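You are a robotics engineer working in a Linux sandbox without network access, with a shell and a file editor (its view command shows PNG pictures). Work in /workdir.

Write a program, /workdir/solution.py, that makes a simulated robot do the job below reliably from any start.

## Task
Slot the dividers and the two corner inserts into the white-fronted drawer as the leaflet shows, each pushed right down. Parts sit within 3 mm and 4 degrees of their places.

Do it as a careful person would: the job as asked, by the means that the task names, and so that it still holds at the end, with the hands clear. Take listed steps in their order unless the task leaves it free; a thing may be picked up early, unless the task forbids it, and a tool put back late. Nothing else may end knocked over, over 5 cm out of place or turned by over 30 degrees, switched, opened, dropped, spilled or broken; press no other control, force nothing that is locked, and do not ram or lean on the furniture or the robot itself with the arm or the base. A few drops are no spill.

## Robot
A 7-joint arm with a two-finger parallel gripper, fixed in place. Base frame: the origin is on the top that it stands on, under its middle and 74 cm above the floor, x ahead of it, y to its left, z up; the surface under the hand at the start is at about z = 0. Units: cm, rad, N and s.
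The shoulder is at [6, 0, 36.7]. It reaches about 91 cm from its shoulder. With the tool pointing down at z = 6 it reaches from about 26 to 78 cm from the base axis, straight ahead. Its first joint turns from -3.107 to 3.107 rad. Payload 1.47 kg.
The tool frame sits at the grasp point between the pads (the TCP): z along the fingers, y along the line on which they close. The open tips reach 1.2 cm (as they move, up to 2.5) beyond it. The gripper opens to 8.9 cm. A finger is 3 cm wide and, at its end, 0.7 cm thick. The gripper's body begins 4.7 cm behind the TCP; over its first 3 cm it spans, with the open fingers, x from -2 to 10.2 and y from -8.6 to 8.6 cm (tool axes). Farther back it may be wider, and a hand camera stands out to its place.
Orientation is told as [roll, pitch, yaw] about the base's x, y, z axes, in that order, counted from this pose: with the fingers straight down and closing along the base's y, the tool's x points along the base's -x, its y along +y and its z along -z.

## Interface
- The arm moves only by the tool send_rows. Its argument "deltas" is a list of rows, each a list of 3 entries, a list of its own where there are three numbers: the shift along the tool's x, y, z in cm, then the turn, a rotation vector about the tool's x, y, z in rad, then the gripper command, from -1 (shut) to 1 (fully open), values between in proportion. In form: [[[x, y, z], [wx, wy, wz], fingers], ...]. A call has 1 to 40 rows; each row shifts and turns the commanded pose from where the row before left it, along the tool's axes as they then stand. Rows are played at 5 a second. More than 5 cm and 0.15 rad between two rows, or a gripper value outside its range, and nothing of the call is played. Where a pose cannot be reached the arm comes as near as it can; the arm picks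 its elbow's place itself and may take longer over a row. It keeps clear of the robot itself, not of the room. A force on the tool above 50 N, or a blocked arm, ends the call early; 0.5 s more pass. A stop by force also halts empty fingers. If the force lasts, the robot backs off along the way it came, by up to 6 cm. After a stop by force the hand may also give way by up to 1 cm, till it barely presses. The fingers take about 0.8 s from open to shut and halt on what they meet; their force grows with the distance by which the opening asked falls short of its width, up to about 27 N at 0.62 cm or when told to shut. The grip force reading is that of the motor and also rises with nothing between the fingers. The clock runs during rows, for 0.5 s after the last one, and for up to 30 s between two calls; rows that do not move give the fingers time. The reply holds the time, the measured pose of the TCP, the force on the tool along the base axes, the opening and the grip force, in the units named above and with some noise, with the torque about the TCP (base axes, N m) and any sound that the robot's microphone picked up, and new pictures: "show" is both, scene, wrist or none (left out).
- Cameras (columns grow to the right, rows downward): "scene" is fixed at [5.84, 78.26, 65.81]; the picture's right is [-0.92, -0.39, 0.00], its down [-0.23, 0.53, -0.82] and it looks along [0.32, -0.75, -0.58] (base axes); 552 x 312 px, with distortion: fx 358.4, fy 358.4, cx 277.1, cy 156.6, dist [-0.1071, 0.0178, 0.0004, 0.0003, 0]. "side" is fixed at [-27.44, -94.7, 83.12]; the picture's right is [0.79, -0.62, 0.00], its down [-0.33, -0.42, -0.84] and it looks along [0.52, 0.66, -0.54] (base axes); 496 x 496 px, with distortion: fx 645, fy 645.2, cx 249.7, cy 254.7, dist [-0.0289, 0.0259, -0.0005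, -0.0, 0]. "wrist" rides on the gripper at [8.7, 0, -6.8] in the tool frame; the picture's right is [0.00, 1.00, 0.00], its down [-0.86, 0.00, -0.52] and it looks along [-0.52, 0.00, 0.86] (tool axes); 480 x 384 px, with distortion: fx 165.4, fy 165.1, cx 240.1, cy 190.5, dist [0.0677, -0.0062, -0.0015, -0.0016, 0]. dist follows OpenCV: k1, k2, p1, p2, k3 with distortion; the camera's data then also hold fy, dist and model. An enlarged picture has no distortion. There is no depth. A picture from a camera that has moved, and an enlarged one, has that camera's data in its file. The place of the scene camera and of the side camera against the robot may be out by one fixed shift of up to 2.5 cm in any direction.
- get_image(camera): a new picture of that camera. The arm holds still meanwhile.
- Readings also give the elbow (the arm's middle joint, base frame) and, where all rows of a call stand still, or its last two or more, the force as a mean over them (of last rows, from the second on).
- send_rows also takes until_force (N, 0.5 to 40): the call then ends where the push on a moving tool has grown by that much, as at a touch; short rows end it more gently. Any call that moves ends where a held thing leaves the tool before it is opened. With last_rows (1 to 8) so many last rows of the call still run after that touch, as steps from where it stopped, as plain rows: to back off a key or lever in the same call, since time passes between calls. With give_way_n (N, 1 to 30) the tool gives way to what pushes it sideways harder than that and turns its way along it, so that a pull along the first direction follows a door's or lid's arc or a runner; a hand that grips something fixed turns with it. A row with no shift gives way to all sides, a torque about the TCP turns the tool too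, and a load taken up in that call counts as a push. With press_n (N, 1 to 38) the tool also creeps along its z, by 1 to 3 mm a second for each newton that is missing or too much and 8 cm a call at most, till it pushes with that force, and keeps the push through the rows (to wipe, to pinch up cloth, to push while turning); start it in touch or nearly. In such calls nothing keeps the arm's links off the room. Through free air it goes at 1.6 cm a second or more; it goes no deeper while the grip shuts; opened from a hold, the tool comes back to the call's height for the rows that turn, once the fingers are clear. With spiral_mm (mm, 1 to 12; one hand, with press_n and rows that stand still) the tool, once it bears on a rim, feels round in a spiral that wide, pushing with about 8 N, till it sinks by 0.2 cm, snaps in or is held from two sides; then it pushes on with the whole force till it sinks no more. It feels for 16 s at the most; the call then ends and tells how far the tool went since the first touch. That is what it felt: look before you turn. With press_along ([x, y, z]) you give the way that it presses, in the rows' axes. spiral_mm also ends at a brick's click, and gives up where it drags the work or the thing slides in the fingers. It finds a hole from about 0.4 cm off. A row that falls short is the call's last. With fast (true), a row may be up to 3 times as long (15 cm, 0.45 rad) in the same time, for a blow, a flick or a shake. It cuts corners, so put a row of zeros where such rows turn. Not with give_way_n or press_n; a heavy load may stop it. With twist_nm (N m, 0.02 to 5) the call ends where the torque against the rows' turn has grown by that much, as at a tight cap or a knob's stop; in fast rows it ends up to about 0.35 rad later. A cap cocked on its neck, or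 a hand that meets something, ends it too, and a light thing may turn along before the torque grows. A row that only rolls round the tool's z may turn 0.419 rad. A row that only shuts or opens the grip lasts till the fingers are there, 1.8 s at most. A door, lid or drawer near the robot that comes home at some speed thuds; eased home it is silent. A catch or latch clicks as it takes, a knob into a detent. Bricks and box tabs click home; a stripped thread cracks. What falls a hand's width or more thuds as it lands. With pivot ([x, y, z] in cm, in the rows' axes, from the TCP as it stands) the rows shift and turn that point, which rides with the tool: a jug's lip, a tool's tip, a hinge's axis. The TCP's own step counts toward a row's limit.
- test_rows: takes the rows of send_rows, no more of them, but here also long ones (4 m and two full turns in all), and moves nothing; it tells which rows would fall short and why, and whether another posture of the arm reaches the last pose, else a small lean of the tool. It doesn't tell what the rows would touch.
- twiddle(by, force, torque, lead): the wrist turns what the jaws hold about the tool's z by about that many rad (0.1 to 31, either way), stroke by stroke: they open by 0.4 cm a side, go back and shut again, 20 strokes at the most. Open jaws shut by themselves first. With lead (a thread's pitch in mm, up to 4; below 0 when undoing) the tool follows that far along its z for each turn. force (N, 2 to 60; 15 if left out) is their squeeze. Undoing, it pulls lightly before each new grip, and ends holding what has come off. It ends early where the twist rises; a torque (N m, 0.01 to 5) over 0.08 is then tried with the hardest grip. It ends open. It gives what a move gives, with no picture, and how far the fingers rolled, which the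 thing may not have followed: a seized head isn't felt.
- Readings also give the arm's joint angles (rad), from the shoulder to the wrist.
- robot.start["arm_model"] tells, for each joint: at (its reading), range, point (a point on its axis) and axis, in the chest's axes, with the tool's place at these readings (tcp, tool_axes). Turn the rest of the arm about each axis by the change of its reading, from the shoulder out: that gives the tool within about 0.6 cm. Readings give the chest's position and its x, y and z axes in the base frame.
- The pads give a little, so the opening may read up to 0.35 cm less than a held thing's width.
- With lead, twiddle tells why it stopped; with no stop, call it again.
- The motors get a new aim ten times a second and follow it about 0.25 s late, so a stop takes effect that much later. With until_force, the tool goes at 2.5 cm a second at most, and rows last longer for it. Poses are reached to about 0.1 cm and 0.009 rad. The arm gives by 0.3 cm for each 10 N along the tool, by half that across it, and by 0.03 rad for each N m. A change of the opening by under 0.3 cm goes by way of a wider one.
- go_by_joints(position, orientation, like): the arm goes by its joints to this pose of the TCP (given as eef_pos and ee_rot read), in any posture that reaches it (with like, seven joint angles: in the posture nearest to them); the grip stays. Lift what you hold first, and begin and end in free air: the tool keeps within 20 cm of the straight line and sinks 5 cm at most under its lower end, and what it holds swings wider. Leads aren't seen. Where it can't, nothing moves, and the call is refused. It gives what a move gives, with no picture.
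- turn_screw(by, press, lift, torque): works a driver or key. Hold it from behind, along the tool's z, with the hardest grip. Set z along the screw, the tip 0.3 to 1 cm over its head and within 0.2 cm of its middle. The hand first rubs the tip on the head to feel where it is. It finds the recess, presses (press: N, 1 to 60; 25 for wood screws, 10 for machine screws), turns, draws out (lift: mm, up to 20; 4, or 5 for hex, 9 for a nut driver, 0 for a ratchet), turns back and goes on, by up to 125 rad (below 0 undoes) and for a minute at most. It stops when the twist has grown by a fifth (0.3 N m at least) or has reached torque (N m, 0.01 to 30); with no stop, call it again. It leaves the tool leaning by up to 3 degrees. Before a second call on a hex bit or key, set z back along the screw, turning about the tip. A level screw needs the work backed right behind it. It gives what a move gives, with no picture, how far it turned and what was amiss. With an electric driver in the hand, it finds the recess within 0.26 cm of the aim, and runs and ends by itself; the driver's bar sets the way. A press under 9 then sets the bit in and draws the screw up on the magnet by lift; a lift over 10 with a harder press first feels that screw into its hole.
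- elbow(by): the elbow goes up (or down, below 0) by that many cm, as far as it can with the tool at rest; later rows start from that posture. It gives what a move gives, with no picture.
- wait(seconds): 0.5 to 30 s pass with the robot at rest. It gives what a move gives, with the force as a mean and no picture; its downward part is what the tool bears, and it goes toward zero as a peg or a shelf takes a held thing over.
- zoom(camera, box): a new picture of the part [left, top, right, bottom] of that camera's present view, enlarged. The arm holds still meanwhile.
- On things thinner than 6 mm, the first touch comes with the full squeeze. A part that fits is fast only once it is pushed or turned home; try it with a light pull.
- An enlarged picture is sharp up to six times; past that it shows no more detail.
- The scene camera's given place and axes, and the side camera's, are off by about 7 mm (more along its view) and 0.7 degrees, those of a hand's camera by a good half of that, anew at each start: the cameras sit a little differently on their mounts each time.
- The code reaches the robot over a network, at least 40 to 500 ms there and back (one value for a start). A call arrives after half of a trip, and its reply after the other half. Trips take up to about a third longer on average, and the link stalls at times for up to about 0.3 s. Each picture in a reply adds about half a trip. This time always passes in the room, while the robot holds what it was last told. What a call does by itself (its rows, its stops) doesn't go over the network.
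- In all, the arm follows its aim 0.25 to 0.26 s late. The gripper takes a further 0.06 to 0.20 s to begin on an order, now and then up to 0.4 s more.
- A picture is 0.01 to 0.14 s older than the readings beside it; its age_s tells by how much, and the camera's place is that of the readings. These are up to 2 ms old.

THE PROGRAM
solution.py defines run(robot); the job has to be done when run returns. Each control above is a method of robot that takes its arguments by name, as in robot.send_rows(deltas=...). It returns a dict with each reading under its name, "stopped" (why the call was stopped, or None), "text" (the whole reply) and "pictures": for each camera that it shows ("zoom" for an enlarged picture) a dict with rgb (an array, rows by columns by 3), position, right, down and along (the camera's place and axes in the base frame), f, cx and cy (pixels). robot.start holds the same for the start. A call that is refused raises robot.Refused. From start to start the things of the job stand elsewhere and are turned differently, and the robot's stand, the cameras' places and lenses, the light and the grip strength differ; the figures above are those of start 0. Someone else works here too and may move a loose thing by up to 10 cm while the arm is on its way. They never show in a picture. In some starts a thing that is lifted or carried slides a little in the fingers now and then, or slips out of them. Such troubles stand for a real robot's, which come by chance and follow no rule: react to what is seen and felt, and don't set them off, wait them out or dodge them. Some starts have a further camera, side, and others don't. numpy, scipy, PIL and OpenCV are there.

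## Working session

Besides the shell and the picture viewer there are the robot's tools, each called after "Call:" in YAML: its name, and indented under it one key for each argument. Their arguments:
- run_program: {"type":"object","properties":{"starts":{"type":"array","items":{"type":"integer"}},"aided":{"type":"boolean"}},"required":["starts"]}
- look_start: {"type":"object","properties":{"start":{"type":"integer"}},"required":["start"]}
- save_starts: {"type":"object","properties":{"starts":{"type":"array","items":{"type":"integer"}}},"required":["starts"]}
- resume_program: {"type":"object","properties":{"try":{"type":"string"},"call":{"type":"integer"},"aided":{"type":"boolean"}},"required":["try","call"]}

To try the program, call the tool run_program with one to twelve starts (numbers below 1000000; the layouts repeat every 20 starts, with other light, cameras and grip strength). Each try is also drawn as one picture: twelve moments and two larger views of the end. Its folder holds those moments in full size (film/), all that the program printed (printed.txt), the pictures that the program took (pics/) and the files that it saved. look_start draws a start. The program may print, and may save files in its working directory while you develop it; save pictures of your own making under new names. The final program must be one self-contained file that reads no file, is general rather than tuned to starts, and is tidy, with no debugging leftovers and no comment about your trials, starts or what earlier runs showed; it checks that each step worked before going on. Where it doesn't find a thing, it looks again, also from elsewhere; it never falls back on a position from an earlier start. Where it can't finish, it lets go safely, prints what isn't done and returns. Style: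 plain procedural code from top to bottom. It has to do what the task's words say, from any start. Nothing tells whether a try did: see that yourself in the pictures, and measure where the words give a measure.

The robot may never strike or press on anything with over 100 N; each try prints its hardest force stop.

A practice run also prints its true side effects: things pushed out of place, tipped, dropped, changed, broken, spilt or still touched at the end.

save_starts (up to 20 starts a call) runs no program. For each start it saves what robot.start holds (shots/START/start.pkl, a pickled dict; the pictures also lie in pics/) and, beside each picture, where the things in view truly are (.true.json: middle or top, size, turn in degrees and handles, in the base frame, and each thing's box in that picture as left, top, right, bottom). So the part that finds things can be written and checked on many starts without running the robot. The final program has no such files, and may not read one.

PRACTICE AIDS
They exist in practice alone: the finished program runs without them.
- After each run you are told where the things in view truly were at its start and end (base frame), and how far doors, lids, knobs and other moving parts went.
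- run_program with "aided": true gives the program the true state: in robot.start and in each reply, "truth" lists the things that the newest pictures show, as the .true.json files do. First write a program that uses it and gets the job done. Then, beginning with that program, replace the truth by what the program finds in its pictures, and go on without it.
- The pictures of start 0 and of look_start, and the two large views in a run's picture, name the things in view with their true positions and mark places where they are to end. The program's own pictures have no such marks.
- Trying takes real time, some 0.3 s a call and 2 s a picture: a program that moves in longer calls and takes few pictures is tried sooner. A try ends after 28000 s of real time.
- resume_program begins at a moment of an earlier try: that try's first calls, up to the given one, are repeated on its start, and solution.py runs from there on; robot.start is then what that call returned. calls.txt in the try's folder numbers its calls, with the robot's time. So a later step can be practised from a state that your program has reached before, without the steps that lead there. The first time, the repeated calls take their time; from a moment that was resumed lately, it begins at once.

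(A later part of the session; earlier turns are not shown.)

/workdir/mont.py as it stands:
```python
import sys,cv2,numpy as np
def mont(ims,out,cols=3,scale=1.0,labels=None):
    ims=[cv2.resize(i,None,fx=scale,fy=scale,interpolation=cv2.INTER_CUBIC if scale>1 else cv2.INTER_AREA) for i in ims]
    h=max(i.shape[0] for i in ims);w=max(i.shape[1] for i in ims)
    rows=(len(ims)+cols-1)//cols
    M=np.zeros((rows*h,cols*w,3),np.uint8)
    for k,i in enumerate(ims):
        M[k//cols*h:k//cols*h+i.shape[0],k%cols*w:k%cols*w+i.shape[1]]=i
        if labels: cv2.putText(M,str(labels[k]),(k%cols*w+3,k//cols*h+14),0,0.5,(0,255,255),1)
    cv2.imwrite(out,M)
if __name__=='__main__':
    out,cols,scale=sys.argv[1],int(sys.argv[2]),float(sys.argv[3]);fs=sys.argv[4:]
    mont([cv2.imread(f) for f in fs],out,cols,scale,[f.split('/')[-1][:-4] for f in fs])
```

View /workdir/v/a.png

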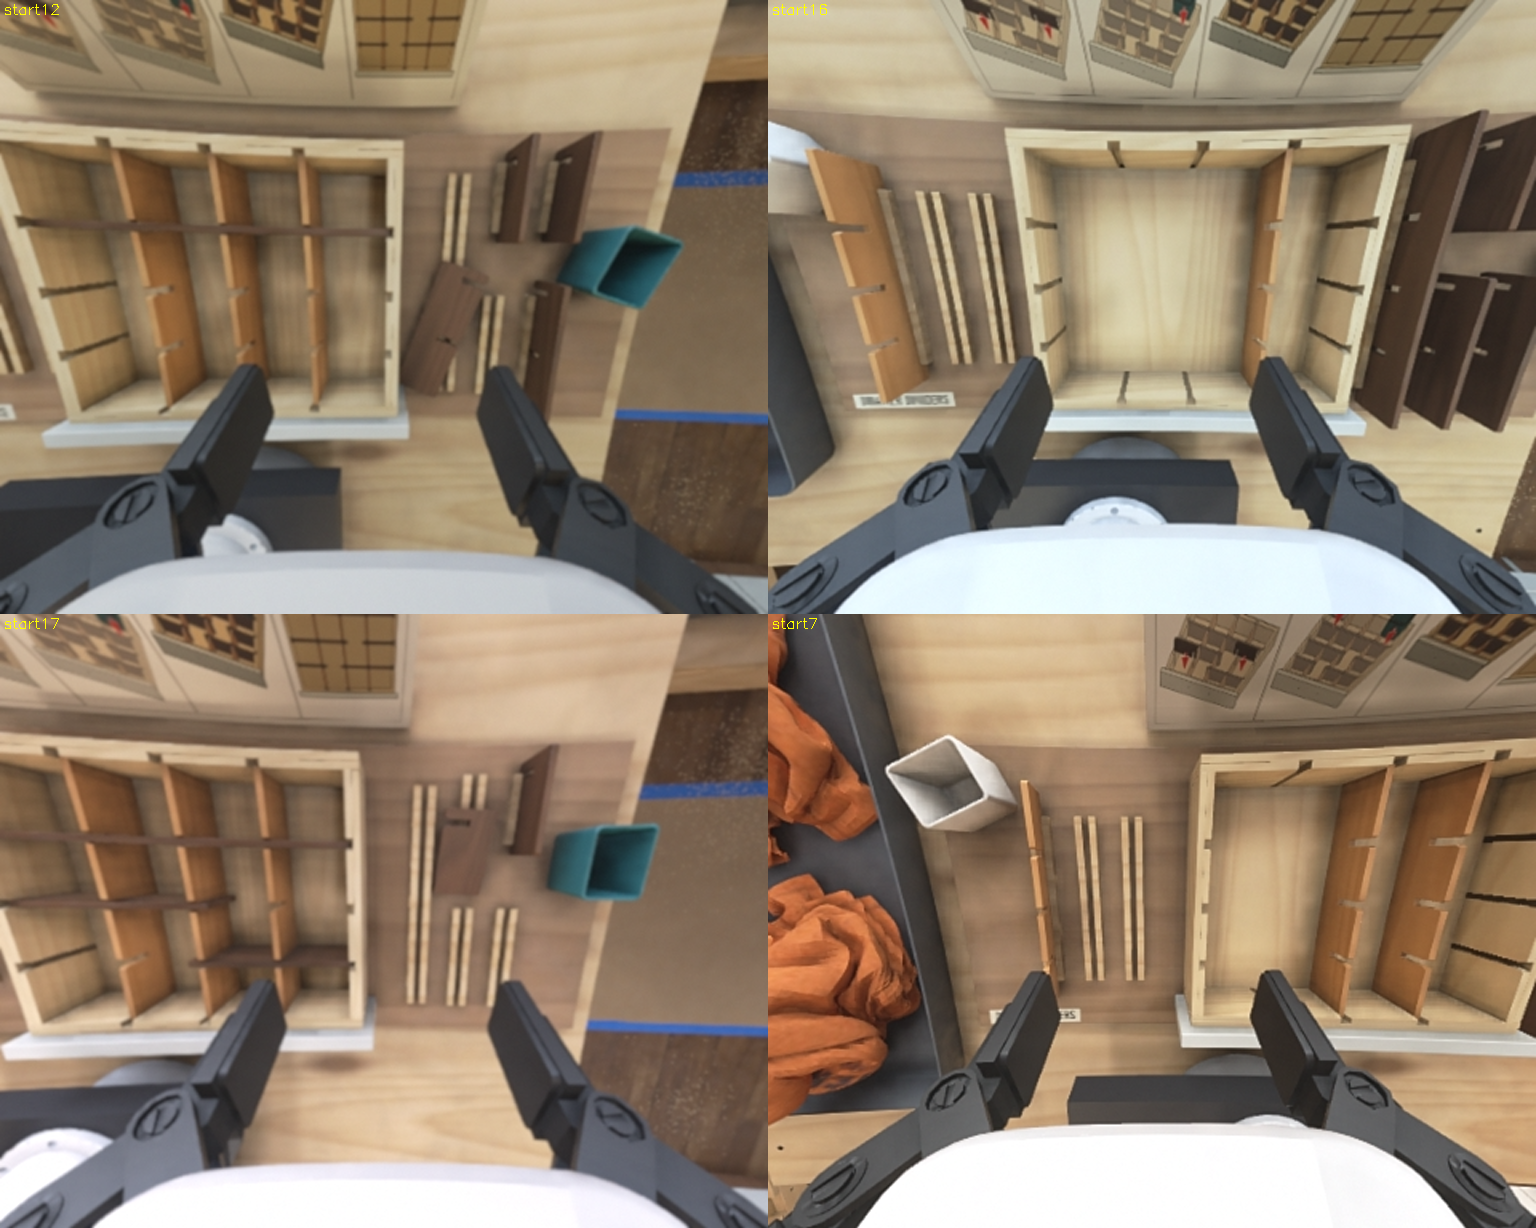

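View /workdir/v/b.png

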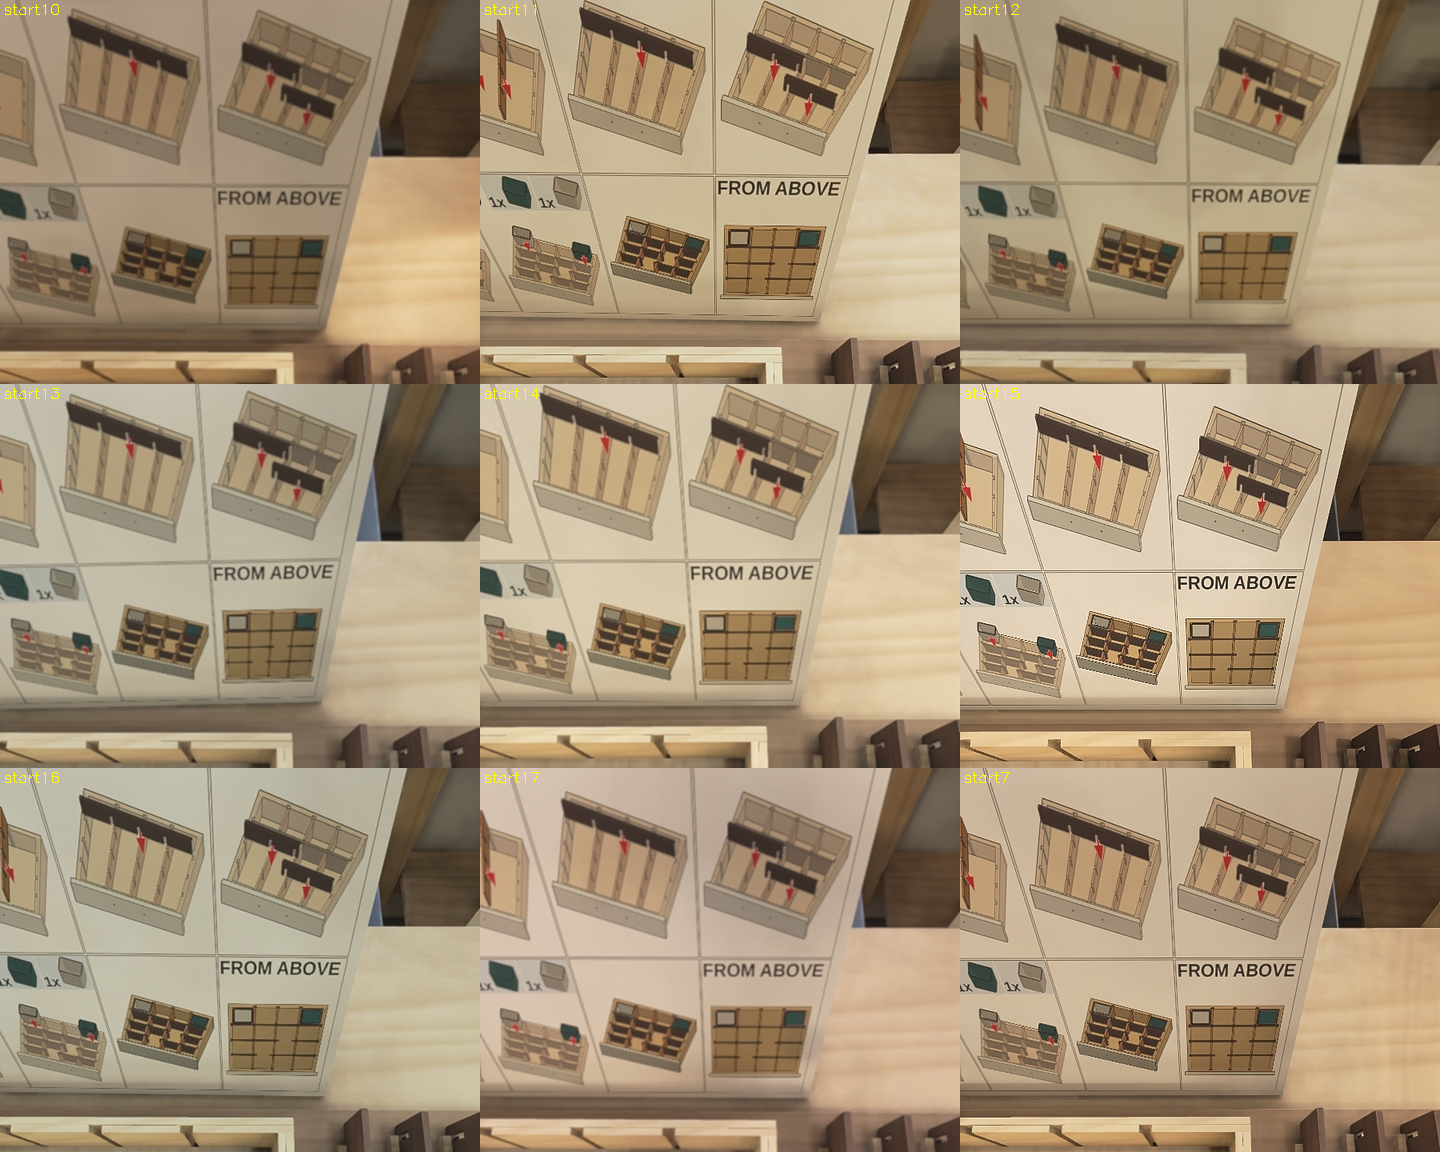

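```bash
cd /workdir && ls -la && cat common.py && cat fitlib.py && cat t2.py
```

```text
total 15232
drwxr-xr-x  7 agent agent     4096 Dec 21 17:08 .
drwxr-xr-x 22 root  root      4096 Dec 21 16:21 ..
-rw-r--r--  1 agent agent 15497023 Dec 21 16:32 V3.pkl
-rw-r--r--  1 agent agent     5918 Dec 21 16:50 aided1.py
-rw-r--r--  1 agent agent     5844 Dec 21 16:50 aided2.py
-rw-r--r--  1 agent agent     6439 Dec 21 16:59 aided3.py
-rw-r--r--  1 agent agent      589 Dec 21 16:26 common.py
-rw-r--r--  1 agent agent     3214 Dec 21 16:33 fitlib.py
-rw-r--r--  1 agent agent     1121 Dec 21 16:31 kin.py
-rw-r--r--  1 agent agent      757 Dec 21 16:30 mont.py
drwxr-xr-x  2 agent agent     4096 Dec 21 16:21 pics
drwxr-xr-x 24 agent agent     4096 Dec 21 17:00 runs
drwxr-xr-x 22 agent agent     4096 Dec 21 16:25 shots
-rw-r--r--  1 agent agent     6439 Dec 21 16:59 solution.py
drwxr-xr-x  3 agent agent     4096 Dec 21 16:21 start0
-rw-r--r--  1 agent agent      837 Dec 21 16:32 t1.py
-rw-r--r--  1 agent agent     2484 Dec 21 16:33 t2.py
-rw-r--r--  1 agent agent      635 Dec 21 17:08 t3.py
-rw-r--r--  1 agent agent      542 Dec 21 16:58 tl.py
drwxr-xr-x  2 agent agent     4096 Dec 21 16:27 v
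-rw-r--r--  1 agent agent      296 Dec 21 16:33 x3.npy
import numpy as np, cv2, pickle
from scipy.spatial.transform import Rotation as Rot
R0=np.diag([-1.,1.,-1.])
def rot_of(rpy): return Rot.from_euler('xyz',rpy).as_matrix()@R0
def pose(r): return np.array(r['eef_pos'],float), rot_of(r['ee_rot'])
def rows_to(p,R,p1,R1,g,step=4.0,turn=0.12):
    rv=Rot.from_matrix(R.T@R1).as_rotvec()
    n=max(1,int(np.ceil(max(np.linalg.norm(p1-p)/step,np.linalg.norm(rv)/turn))))
    rows=[];dR=Rot.from_rotvec(rv/n).as_matrix();Rc=R.copy()
    for i in range(n):
        rows.append([(Rc.T@(p1-p)/n).tolist(),(rv/n).tolist(),g]);Rc=Rc@dR
    return rows
from common import *
from scipy.optimize import least_squares
from scipy.ndimage import map_coordinates
from mont import mont
np.set_printoptions(precision=3,suppress=True,linewidth=170)
def view_of(pic):
    A=np.array([pic['right'],pic['down'],pic['along']],float).T
    u,_,vt=np.linalg.svd(A)
    return dict(img=pic['rgb'],p=np.array(pic['position'],float),R=u@vt,f=pic['f'],fy=pic.get('fy',pic['f']),cx=pic['cx'],cy=pic['cy'],dist=np.array(pic.get('dist',[0]*5),float))
def cam_pose(v,he):
    return v['p']+v['R']@he[:3], v['R']@Rot.from_rotvec(he[3:6]).as_matrix()
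def project(v,P,he):
    p,R=cam_pose(v,he);Q=(P-p)@R;z=np.maximum(Q[:,2],1e-3);x=Q[:,0]/z;y=Q[:,1]/z
    k1,k2,p1,p2,k3=v['dist'];r2=np.minimum(x*x+y*y,5);s=1+k1*r2+k2*r2*r2
    xd=x*s+2*p1*x*y+p2*(r2+2*x*x);yd=y*s+p1*(r2+2*y*y)+2*p2*x*y
    return np.c_[v['f']*xd+v['cx'],v['fy']*yd+v['cy']],Q[:,2]
def hidden(eye,P,boxes,eps=0.05):
    h=np.zeros(len(P),bool);D=P-eye;L=np.linalg.norm(D,axis=1);D=np.where(np.abs(D)<1e-9,1e-9,D)
    for lo,hi in boxes:
        t1=(np.array(lo)+eps-eye)/D;t2=(np.array(hi)-eps-eye)/D
        a=np.minimum(t1,t2).max(1);b=np.maximum(t1,t2).min(1)
        h|=(a<b)&(a<1)&(b>0)
    return h
def overlay(v,segs,he,scale=3,col=(0,255,0),img=None):
    im=cv2.resize(np.ascontiguousarray(v['img'][:,:,::-1]),None,fx=scale,fy=scale,interpolation=cv2.INTER_CUBIC) if img is None else img
    for a,b in segs:
        P=np.linspace(a,b,max(2,int(np.linalg.norm(np.array(a)-b)*2)));uv,z=project(v,P,he)
        for u,zz in zip(uv,z):
            if zz>1 and np.abs(u).max()<2000: cv2.circle(im,tuple(np.round(((u+0.5)*scale-0.5)*16).astype(int)),12,col,-1,cv2.LINE_AA,4)
    return im
def gray(v):
    if 'g' not in v: v['g']=np.log(v['img'].astype(np.float32).mean(2)+12)
    return v['g']
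def hand_boxes(opening=8.9):
    h=opening/2
    return [([-1.9,h-0.3,-6],[1.9,h+3.5,2.6 if opening<6 else 1.6]),([-1.9,-h-3.5,-6],[1.9,-h+0.3,2.6 if opening<6 else 1.6]),([-3,-9,-12],[4.2,9,-3.9])]
def measure(v,P,T,pol,he,w,boxes,lin=False):
    """P points,T tangents,pol: 3D direction toward brighter side (or 0)"""
    eye,Rc=cam_pose(v,he);uv,z=project(v,P,he);uv2,_=project(v,P+0.01*T,he)
    t=uv2-uv;tl=np.linalg.norm(t,axis=1);t/=tl[:,None]+1e-12;n=np.c_[-t[:,1],t[:,0]]
    H,W=v['img'].shape[:2]
    ok=(z>1)&(uv[:,0]>w+3)&(uv[:,0]<W-w-4)&(uv[:,1]>w+3)&(uv[:,1]<H-w-4)&~hidden(eye,P,boxes)&(tl*z/v['f']>0.003)
    if 'tp' in v: ok&=~hidden((eye-v['tp'])@v['tR'],(P-v['tp'])@v['tR'],hand_boxes(v.get('open',8.9)))
    sg=np.sign(((project(v,P+0.01*pol,he)[0]-uv)*n).sum(1))
    s=np.arange(-w-1,w+1.01,0.25)
    G=v['img'].astype(np.float32).mean(2)
    prof=0
    for k in (-1,0,1):
        xy=uv[:,None]+s[None,:,None]*n[:,None]+k*t[:,None]
        prof=prof+map_coordinates(G,[xy[...,1],xy[...,0]],order=1,mode='nearest')/3
    from scipy.ndimage import gaussian_filter1d
    g=gaussian_filter1d(prof,2.5,axis=1,order=1)*4
    g=np.where(sg[:,None]==0,np.abs(g),g*sg[:,None])[:,3:-3];s=s[3:-3]
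    k=np.argmax(g,1);ok&=(k>0)&(k<len(s)-1);k=np.clip(k,1,len(s)-2);i=np.arange(len(P))
    a,b,c=g[i,k-1],g[i,k],g[i,k+1];d=s[k]+0.25*0.5*(a-c)/np.minimum(a-2*b+c,-1e-9)
    ok&=b>3
    return ok,uv+d[:,None]*n,n,b
from fitlib import *
V=pickle.load(open('V3.pkl','rb'))
V=[V[i] for i in (0,1,2,3,4,6,9,11,12,13,14,16,18,19,20,21,22)]
names='x0 y0 yaw a b gx gy zt zf gw t fz fx0 fx1 fw'.split()
x=np.array([34.3,2,0,12,15,6.1,7.6,8.2,1.7,0.7,1.2,9.1,13.2,15,17.5, -0.3,0.0,0,0,0,0.])
def model(x):
    x0,y0,yaw,a,b,gx,gy,zt,zf,gw,t,fz,fx0,fx1,fw=x[:15];P=[];T=[];N=[];L=[]
    def add(p,q,n,pol,l):
        p=np.array(p,float);q=np.array(q,float)
        P.append(np.linspace(p,q,n));T.append(np.tile((q-p)/np.linalg.norm(q-p),(n,1)));N.append(np.tile(pol,(n,1)));L.extend([l]*n)
    for s in (-1,1):
        for k in (-1,0,1):
            for e in (-1,1):
                add([s*a,k*gy+e*gw/2,2.5],[s*a,k*gy+e*gw/2,6.3],8,[0,e,0],0)
                add([k*gx+e*gw/2,s*b,2.5],[k*gx+e*gw/2,s*b,6.3],8,[e,0,0],1)
        for c in (-1.5,-.5,.5,1.5):
            add([s*a,c*gy-2.3,zt],[s*a,c*gy+2.3,zt],5,[0,0,0],2);add([c*gx-1.8,s*b,zt],[c*gx+1.8,s*b,zt],5,[0,0,0],3)
            add([s*a,c*gy-2.3,zf],[s*a,c*gy+2.3,zf],5,[0,0,0],4);add([c*gx-1.8,s*b,zf],[c*gx+1.8,s*b,zf],5,[0,0,0],5)
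        add([-a+1,s*(b+t),zt],[a,s*(b+t),zt],20,[0,-s,0],6)
        add([-fx1+0.4,s*fw,fz],[-fx0-0.4,s*fw,fz],4,[0,-s,0],7)
    add([-fx1,-16,fz],[-fx1,16,fz],30,[0,0,0],8);add([-fx0,-16,fz],[-fx0,16,fz],30,[-1,0,0],9)
    add([a+t,-14,zt],[a+t,14,zt],20,[0,0,0],10)
    R=Rot.from_euler('z',yaw).as_matrix();o=np.array([x0,y0,0])
    boxes=[(o+[-a-t,-b-t,0],o+[-a,b+t,zt]),(o+[a,-b-t,0],o+[a+t,b+t,zt]),(o+[-a,-b-t,0],o+[a,-b,zt]),(o+[-a,b,0],o+[a,b+t,zt]),(o+[-fx1,-fw,0],o+[-fx0,fw,fz])]
    return np.vstack(P)@R.T+o,np.vstack(T)@R.T,np.vstack(N)@R.T,np.array(L),boxes
for it,wcm in enumerate([0.8,0.6,0.4,0.3,0.2,0.2]):
    P,T,N,L,B=model(x);obs=[]
    for v in V:
        w=max(2,round(wcm*v['f']/22))
        ok,uv,n,b=measure(v,P,T,N,x[15:],w,B)
        if it<2: ok&=(L<2)|(L==6)
        obs.append((ok,uv[ok],n[ok]))
    xs=x.copy()
    def res(x):
        P=model(x)[0]
        return np.concatenate([((project(v,P[ok],x[15:])[0]-uv)*n).sum(1) for v,(ok,uv,n) in zip(V,obs)]+[(x-xs)*0.3])
    s=least_squares(res,x,loss='cauchy',f_scale=1.0 if it<3 else 0.4);x=s.x
    print(len(s.fun),np.median(np.abs(s.fun)),{k:round(float(a),3) for k,a in zip(names,x)},x[15:])
P,T,N,L,B=model(x)
for v,(ok,uv,n) in zip(V,obs):
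    r=((project(v,P[ok],x[15:])[0]-uv)*n).sum(1);print(v['zoom'],ok.sum(),[f'{np.median(np.abs(r[L[ok]==l])):.2f}' if (L[ok]==l).any() else ' -  ' for l in range(11)])
np.save('x3.npy',x)
```

```bash
cd /workdir && cat aided3.py && ls runs && ls runs/007_start10 | head -30 && nproc && free -g
```

```text
import numpy as np, cv2, pickle
from scipy.spatial.transform import Rotation as Rot
R0=np.diag([-1.,1.,-1.])
def rot_of(rpy): return Rot.from_euler('xyz',rpy).as_matrix()@R0
def pose(r): return np.array(r['eef_pos'],float), rot_of(r['ee_rot'])
def rows_to(p,R,p1,R1,g,step=4.0,turn=0.12):
    rv=Rot.from_matrix(R.T@R1).as_rotvec()
    n=max(1,int(np.ceil(max(np.linalg.norm(p1-p)/step,np.linalg.norm(rv)/turn))))
    rows=[];dR=Rot.from_rotvec(rv/n).as_matrix();Rc=R.copy()
    for i in range(n):
        rows.append([(Rc.T@(p1-p)/n).tolist(),(rv/n).tolist(),g]);Rc=Rc@dR
    return rows
Z=[0,0,0];pi=np.pi
def gcmd(w): return float(np.clip(w/4.43-1,-1,1))
def run(robot):
    np.set_printoptions(precision=2,suppress=True,linewidth=170)
    S={'r':robot.start,'g':1,'truth':robot.start['truth']}
    S['cmd']=pose(robot.start)
    log=[dict(robot.start,tag='start')]
    def rep(tag,r):
        S['r']=r; S['truth']=r.get('truth') or S['truth']
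        if r['stopped'] and not tag.startswith(('insert','iinsert')): print('  STOP',tag,r['time'],r['eef_pos'],r['stopped'][:60],[l for l in r['text'].split('\n') if 'thud' in l or 'sound' in l])
        if r.get('pictures'): log.append(dict(r,tag=tag))
    def go(tag,way,g=None,show=None,step=4.0,still=0,**kw):
        if g is not None: S['g']=g
        p,R=S['cmd'];rows=[]
        for w in way:
            p1,R1=w[:2]
            rows+=rows_to(p,R,np.array(p1,float),R1,S['g'],w[2] if len(w)>2 else step,0.14);p,R=np.array(p1,float),R1
        rows+=[[Z,Z,S['g']]]*still
        if show: kw['show']=show
        r=robot.send_rows(deltas=rows,**kw);rep(tag,r)
        pm,Rm=pose(r)
        if r['stopped'] or np.linalg.norm(pm-p)>0.12: p=pm
        if r['stopped'] or Rot.from_matrix(Rm.T@R).magnitude()>0.009: R=Rm
        S['cmd']=(p,R)
        return r
    def things(name):
        t=S['truth'];t=t['things'] if isinstance(t,dict) else t
        return [x for x in t if x['name']==name]
    def near(name,p):
        c=things(name)
        if not c: return None
        t=min(c,key=lambda x:np.linalg.norm(np.array(x['centre'])-p));return t
    def tell(tag,name):
        p,R=pose(S['r']);t=near(name,p)
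        q=R.T@(np.array(t['centre'])-p)
        if t['tilt']>0 or abs(q[2]-(3 if 'insert' in name else 2))>0.17: print('  ',tag,S['r']['time'],t['centre'],'yaw',t['yaw'],'tilt',t['tilt'],t['foot_top_z'],'in tool',R.T@(np.array(t['centre'])-p))
        return t
    D=lambda yaw,pitch=0:rot_of([0,pitch,yaw])
    def lost(name):
        p,R=S['cmd']
        go('lost',[([33,p[1],24],D(pi,0.3))],g=1,show='both',still=2)
        for t in things(name): print('      LOST',name,t['centre'],'yaw',t['yaw'],'tilt',t['tilt'],t['foot_top_z'])
    box=things('maple drawer box')[0];x0=34.3;y0=box['centre'][1]
    r=robot.go_by_joints(position=[36,0,32],orientation=[0,0.3,pi],like=[0,-0.6,0,2.8,0,0.9,0]);rep('gbj',r);S['cmd']=pose(r)
    go('over',[([36,0,32],D(pi,0.3))],show='wrist',still=1)
    go('leaf',[([38,y0-12,24],D(pi,0.75))],show='wrist',still=2)
    r=robot.zoom(camera='wrist',box=[120,0,360,192]); log.append(dict(S['r'],pictures=r['pictures'],tag='leafz'))
    go('cal0',[([31,y0,19],D(pi,0.2))],show='wrist',still=2)
    go('cal1',[([34,y0+1,19],rot_of([0,0.35,1.5*pi]))],show='wrist',still=2)
    go('cal2',[([34,y0,19],D(pi,0.0)),([34,y0-5,18],rot_of([0,0.0,0.5*pi]))],show='wrist',still=2)
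    go('back',[([34,y0,18],D(pi))])
    jobs=[('lengthwise divider',(33.5,22.8),0,(0,-7.5),0),('lengthwise divider',(33.5,28),0,(0,0),0),('lengthwise divider',(33.5,33.2),0,(0,7.5),0),
      ('long cross divider',(33.5,-22.8),2.2,(6,0),1),
      ('medium cross divider',(26.7,-28),1.8,(0,7.05),-1),('medium cross divider',(26.7,-33.2),1.8,(-6,-7.05),1),
      ('short cross divider',(44,-28),-0.5,(-6,10.8),-1),('short cross divider',(44,-33.2),-0.5,(0,-10.8),1)]
    for k,(name,(sx,sy),off,(dx,dy),turn) in enumerate(jobs):
        src=np.array([sx+off,sy+y0,5.7])
        go(f'hover{k}',[(src+[0,0,10],D(pi))],g=gcmd(1.8),show='wrist',still=2);t=near(name,src)
        if not t or np.linalg.norm(np.array(t['centre'])-[sx,sy+y0,3.7])>0.3: print('   MOVED',t);continue
        r=go('down',[(src,D(pi))],step=2.5,until_force=8)
        if r['stopped']: go('up',[(src+[0,0,10],D(pi))]);continue
        go(f'grip{k}',[(src,D(pi))],g=-1,still=2)
        a=turn*pi/2;dst=np.array([x0+dx+off*np.cos(a),y0+dy+off*np.sin(a),15.2])
        way=[([34,(src[1]+dst[1])/2,15.2],D(pi+a))] if turn else []
        r=go(f'above{k}',[(src+[0,0,1.5],D(pi),2),(src+[0,0,9.5],D(pi))]+way+[(dst,D(pi+a))],show='wrist',still=2)
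        if r['stopped'] or r['opening']<0.3: lost(name);continue
        t=tell(f'above{k}',name)
        dst[:2]+=np.array([x0+dx,y0+dy])-t['centre'][:2]-(dst[:2]-r['eef_pos'][:2])
        go('near',[([dst[0],dst[1],13.6],D(pi+a))])
        dst[2]=6.0
        r=go(f'insert{k}',[(dst,D(pi+a))],step=0.5,until_force=12)
        if abs(r['eef_pos'][2]-6.45)>0.25: print('   in at',k,r['eef_pos'],r['time'])
        p=S['cmd'][0]
        go('open',[(p,D(pi+a))],g=gcmd(2.2),still=1)
        go(f'up{k}',[([p[0],p[1],15.7],D(pi+a))],**(dict(show='wrist',still=2) if k in (2,3,5,7) else {}))
    for k,sg in enumerate((-1,1)):
        go(f'find{k}',[([34,y0+sg*20,18],D(pi)),([38,y0+sg*38,20],D(pi,0.2))],g=1,show='wrist',still=2)
        t=near('corner insert',np.array([38,y0+sg*40,4]));c=np.array(t['centre']);a=np.radians(t['yaw'])
        a=(a+pi/2)%pi-pi/2
        src=np.array([c[0],c[1],7.0])
        go(f'ihover{k}',[(src+[0,0,9],D(pi+a))],show='wrist',still=2);t=near('corner insert',c)
        if np.linalg.norm(t['centre']-c)>0.3: print('   MOVED',t)
        r=go('down',[(src,D(pi+a))],step=2.5,until_force=8)
        if r['stopped']: go('up',[(src+[0,0,10],D(pi+a))]);continue
        go(f'igrip{k}',[(src,D(pi+a))],g=-1,still=3)
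        b=-sg*pi/2;dst=np.array([x0+9.15,y0+sg*11.4,15.5])
        r=go(f'iabove{k}',[(src+[0,0,9],D(pi+a)),([40,y0+sg*25,16],D(pi+(a+b)/2)),(dst,D(pi+b))],show='wrist',still=2)
        if r['stopped'] or r['opening']<3: lost('corner insert');continue
        tell(f'iabove{k}','corner insert')
        dst[2]=9.0
        go(f'iinsert{k}',[(dst,D(pi+b))],step=0.5,until_force=6)
        p=S['cmd'][0]+[0,0,0.15]
        go('open',[(p,D(pi+b))],g=gcmd(6.4),still=2)
        go(f'iup{k}',[([p[0],p[1],17],D(pi+b))])
    go('final',[([31,y0,24],D(pi,0.3))],g=1,show='wrist',still=1)
    pickle.dump(log,open('survey.pkl','wb'))
002_start0
003_start0
004_start0
005_start0
006_start1
006_start2
006_start3
006_start4
006_start5
006_start6
007_start0
007_start10
007_start11
007_start12
007_start13
007_start14
007_start15
007_start16
007_start17
007_start7
007_start8
007_start9
calls.txt
film
film.png
pics
printed.txt
solution.py
survey.pkl
2
               total        used        free      shared  buff/cache   available
Mem:               3           0           3           0           0           3
Swap:              0           0           0
```

```bash
cd /workdir && cat kin.py mont.py tl.py t3.py; python - <<'E'
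import pickle,json
L=pickle.load(open('runs/007_start10/survey.pkl','rb'))
print([ (l['tag']) for l in L])
print(L[1].keys())
print({k:(v if k!='rgb' else v.shape) for k,v in L[1]['pictures']['wrist'].items()})
print(L[1]['text'][:1500])
t=L[1]['truth']
print(json.dumps(t)[:3000])
E
cat runs/007_start10/printed.txt; ls v | head -50
```

```text
from common import *
d=pickle.load(open('shots/0/start.pkl','rb'));M=d['arm_model']
def fk(q,M=M):
    R=np.eye(3);t=np.zeros(3);pts=[]
    for i in range(7):
        a=np.array(M['axis'][i]);p=np.array(M['point'][i])
        pts.append(R@p+t)
        Ri=Rot.from_rotvec(a/np.linalg.norm(a)*(q[i]-M['at'][i])).as_matrix()
        t=t+R@(p-Ri@p);R=R@Ri
    return R@np.array(M['tcp'])+t+[0,0,36.7],R@np.array(M['tool_axes']).T,np.array(pts)+[0,0,36.7]
if __name__=='__main__':
    from scipy.optimize import least_squares
    np.set_printoptions(precision=2,suppress=True)
    print(fk([0,0,0,0,0,0,0]))
    for p,yaw in [([33.5,0,6],np.pi),([27,0,6],np.pi/2),([27,0,6],-np.pi/2),([27,0,16],-np.pi/2),([27,-50,6],np.pi),([45,-60,6],np.pi),([33,35,6],np.pi),([30,0,30],np.pi)]:
        def res(x):
            q=np.array([x[0],x[1],0,x[2],x[3],x[4],x[5]]);a,R,_=fk(q)
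            return np.r_[a-p,30*Rot.from_matrix(R.T@rot_of([0,0,yaw])).as_rotvec()]
        s=least_squares(res,[0,0,2.3,0,0.8,0]);x=s.x;q=np.array([x[0],x[1],0,x[2],x[3],x[4],x[5]])
        print(p,round(yaw,2),q,round(s.cost,4),fk(q)[2][3],fk(q)[2][5])
import sys,cv2,numpy as np
def mont(ims,out,cols=3,scale=1.0,labels=None):
    ims=[cv2.resize(i,None,fx=scale,fy=scale,interpolation=cv2.INTER_CUBIC if scale>1 else cv2.INTER_AREA) for i in ims]
    h=max(i.shape[0] for i in ims);w=max(i.shape[1] for i in ims)
    rows=(len(ims)+cols-1)//cols
    M=np.zeros((rows*h,cols*w,3),np.uint8)
    for k,i in enumerate(ims):
        M[k//cols*h:k//cols*h+i.shape[0],k%cols*w:k%cols*w+i.shape[1]]=i
        if labels: cv2.putText(M,str(labels[k]),(k%cols*w+3,k//cols*h+14),0,0.5,(0,255,255),1)
    cv2.imwrite(out,M)
if __name__=='__main__':
    out,cols,scale=sys.argv[1],int(sys.argv[2]),float(sys.argv[3]);fs=sys.argv[4:]
    mont([cv2.imread(f) for f in fs],out,cols,scale,[f.split('/')[-1][:-4] for f in fs])
import pickle,sys,numpy as np
for d in sys.argv[1:]:
    log=pickle.load(open(d+'/survey.pkl','rb'));last={}
    print(d)
    for r in log:
        t=r.get('truth') or [];t=t['things'] if isinstance(t,dict) else t
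        for x in t:
            if x['name'] in('maple drawer box','drawer leaflet','drawer job board'):
                v=np.r_[x['centre'],x['yaw']/5]
                if x['name'] in last and np.abs(v-last[x['name']]).max()>0.15: print('  ',r['tag'],r['time'],x['name'],x['centre'],x['yaw'])
                last[x['name']]=v
from fitlib import *
import glob,os
ims=[];lab=[];lf=[];ll=[]
for d in sorted(glob.glob('runs/007_*')):
    if not os.path.exists(d+'/survey.pkl'): continue
    log=pickle.load(open(d+'/survey.pkl','rb'))
    for r in log:
        if r['tag']=='lost': ims.append(r['pictures']['wrist']['rgb'][:,:,::-1]);lab.append(d[9:])
        if r['tag']=='leafz': lf.append(r['pictures']['zoom']['rgb'][:,:,::-1]);ll.append(d[9:])
mont(ims,'v/a.png',2,1.6,lab);mont(lf,'v/b.png',3,1,ll)
for s in range(20):
    d=pickle.load(open(f'shots/{s}/start.pkl','rb'));print(s,d['pictures']['scene']['position'],d['pictures']['side']['position'],end='; ')
['start', 'over', 'leaf', 'leafz', 'cal0', 'cal1', 'cal2', 'hover0', 'above0', 'hover1', 'above1', 'hover2', 'above2', 'up2', 'hover3', 'above3', 'up3', 'hover4', 'above4', 'hover5', 'above5', 'up5', 'hover6', 'above6', 'hover7', 'above7', 'up7', 'find0', 'ihover0', 'iabove0', 'find1', 'ihover1', 'iabove1', 'final']
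dict_keys(['stopped', 'text', 'time', 'eef_pos', 'ee_rot', 'force', 'wrist_torque', 'opening', 'finger_force', 'joint angles', 'elbow', "joints allow a turn about the tool's z of", 'chest position', 'chest axes', 'truth', 'pictures', 'tag'])
{'position': array([42.39,  0.1 , 40.99]), 'right': array([ 0.0086, -1.    ,  0.0064]), 'down': array([-0.9697, -0.0067,  0.2442]), 'along': array([-0.2442, -0.0083, -0.9697]), 'f': 165.4, 'cx': 240.1, 'cy': 190.5, 'fy': 165.1, 'dist': array([ 0.0677, -0.0062, -0.0015, -0.0016,  0.    ]), 'model': 'radial', 'age_s': 0.054, 'rgb': (384, 480, 3)}
time: 4.6
eef_pos: [36.1, 0.01, 31.92]
ee_rot: [0.005, 0.299, -3.133]
force: [-0.4, -0.1, 1.1]
wrist_torque: [0.0, -0.01, 0.0]
opening: 8.88
finger_force: 0.1
joint angles: [0.003, -0.867, -0.002, 2.843, -0.007, 0.867, -0.002]
elbow: [-12.86, 0.0, 59.77]
joints allow a turn about the tool's z of: [2.967, -4.014]
chest position: [-0.0, 0.0, 36.71]
chest axes: [[1.0, 0.0, 0.0], [0.0, 1.0, 0.0], [0.0, 0.0, 1.0]]
[{"name": "lengthwise divider", "centre": [33.5, 4.8, 3.7], "size": [24.9, 0.6, 5.5], "yaw": 0.0, "tilt": 0, "foot_top_z": [0.9, 6.4]}, {"name": "lengthwise divider", "centre": [33.5, 10.0, 3.7], "size": [24.9, 0.6, 5.5], "yaw": 0.0, "tilt": 0, "foot_top_z": [0.9, 6.4]}, {"name": "lengthwise divider", "centre": [33.5, 15.2, 3.7], "size": [24.9, 0.6, 5.5], "yaw": 0.0, "tilt": 0, "foot_top_z": [0.9, 6.4]}, {"name": "long cross divider", "centre": [33.5, -40.8, 3.7], "size": [30.9, 0.6, 5.5], "yaw": 0.0, "tilt": 0, "foot_top_z": [0.9, 6.4]}, {"name": "medium cross divider", "centre": [26.7, -46.0, 3.7], "size": [16.8, 0.6, 5.5], "yaw": 0.0, "tilt": 0, "foot_top_z": [0.9, 6.4]}, {"name": "medium cross divider", "centre": [26.7, -51.2, 3.7], "size": [16.8, 0.6, 5.5], "yaw": 0.0, "tilt": 0, "foot_top_z":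 [0.9, 6.4]}, {"name": "short cross divider", "centre": [44.0, -46.0, 3.7], "size": [9.3, 0.6, 5.5], "yaw": 0.0, "tilt": 0, "foot_top_z": [0.9, 6.4]}, {"name": "short cross divider", "centre": [44.0, -51.2, 3.7], "size": [9.3, 0.6, 5.5], "yaw": 0.0, "tilt": 0, "foot_top_z": [0.9, 6.4]}, {"name": "corner insert", "centre": [35.2, 21.9, 4.0], "size": [6.8, 5.4, 6.2], "yaw": 26.0, "tilt": 0, "foot_top_z": [0.9, 7.1]}, {"name": "corner insert", "centre": [36.2, -59.2, 4.0], "size": [6.8, 5.4, 6.2], "yaw": -171.0, "tilt": 0, "foot_top_z": [0.9, 7.1]}, {"name": "maple drawer box", "centre": [33.5, -18.0, 5.0], "size": [35.0, 28.3, 8.2], "yaw": -90.0, "tilt": 0, "foot_top_z": [0.9, 9.1]}, {"name": "drawer job board", "centre": [33.5, -18.0, 1.0], "size": [88.0, 34.0, 1.9], "yaw": -90.0, "tilt": 0, "foot_top_z": [0.0, 1.9]}, {"name": "drawer leaflet", "centre": [61.8, -18.0, 13.3], "size": [42.0, 19.3, 26.5], "yaw": -90.0, "tilt": 0, "foot_top_z": [0.0, 26.5]}]
   above0 32.8 [34.5, -25.4, 12.7] yaw 0.0 tilt 0 [9.9, 15.5] in tool [ 0.01 -0.04  2.28]
   in at 0 [34.21, -25.53, 6.72] 37.5
   in at 2 [34.27, -10.5, 10.28] 73.6
   in at 3 [40.4, -16.01, 11.38] 92.3
   in at 4 [34.43, -12.86, 11.02] 112.0
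   in at 5 [28.28, -23.18, 9.93] 131.6
   above6 148.6 [28.4, -9.8, 16.0] yaw -92.0 tilt 56 [10.6, 21.4] in tool [ 3.19  0.03 -0.38]
   in at 6 [28.49, -3.87, 12.11] 151.1
   in at 7 [34.55, -29.18, 12.16] 169.6
a.png
b.png
side0.png
side1.png
side2.png
```

View /workdir/runs/007_start10/film.png

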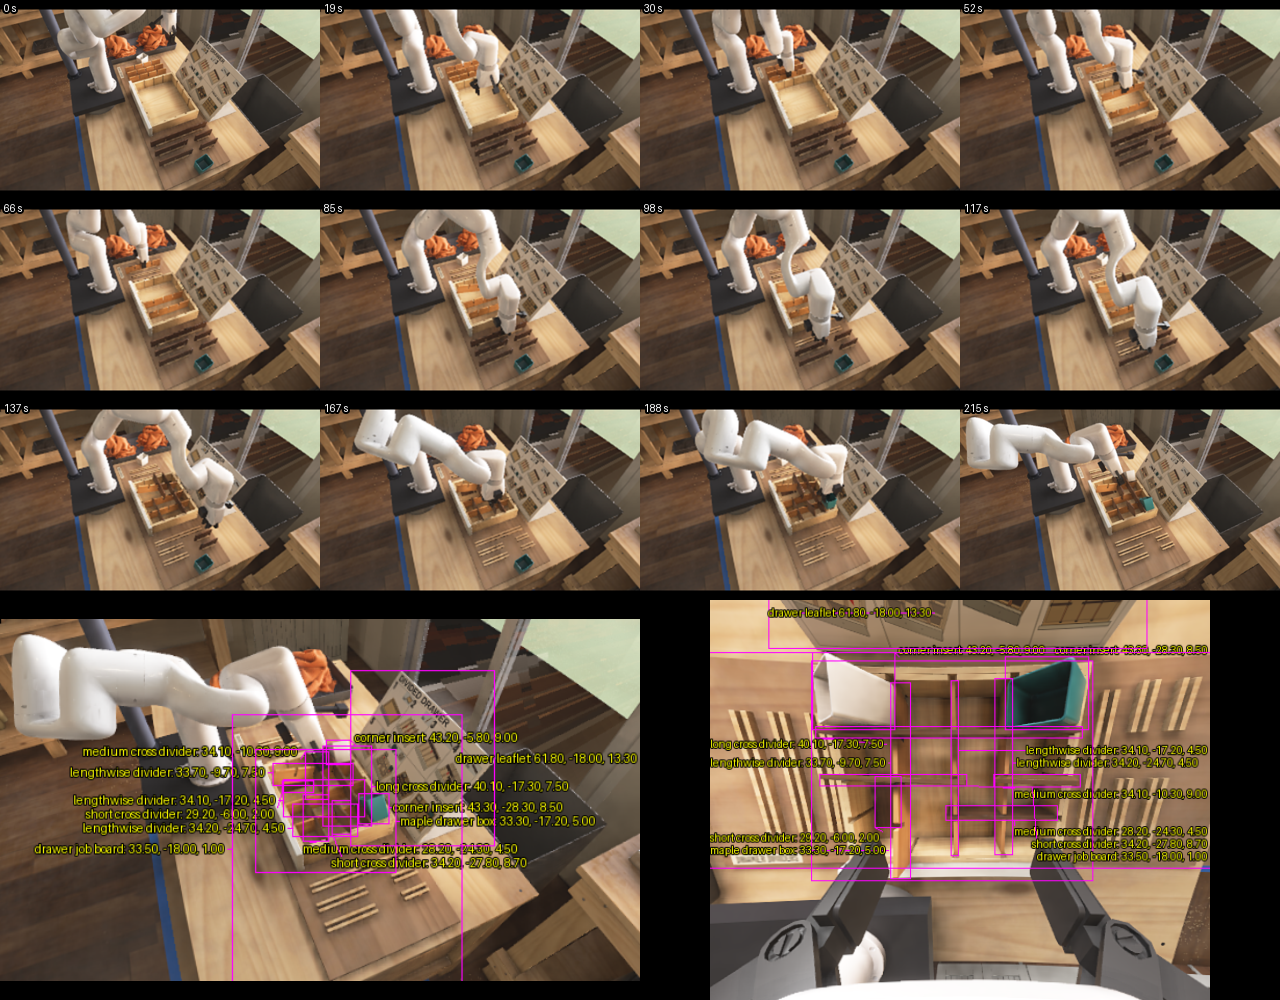

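```bash
cd /workdir && cat > t4.py <<'E'
from fitlib import *
import sys
log=pickle.load(open(sys.argv[1]+'/survey.pkl','rb'))
tags=sys.argv[4:]
ims=[];lab=[]
for r in log:
    if r['tag'] in tags:
        k='wrist' if 'wrist' in r['pictures'] else 'zoom'
        ims.append(r['pictures'][k]['rgb'][:,:,::-1]);lab.append(r['tag'])
mont(ims,'v/a.png',int(sys.argv[2]),float(sys.argv[3]),lab)
E
python t4.py runs/007_start11 3 1.25 over cal0 cal1 cal2 hover0 above0 hover3 above3 above6
```

```text
(no output)
```

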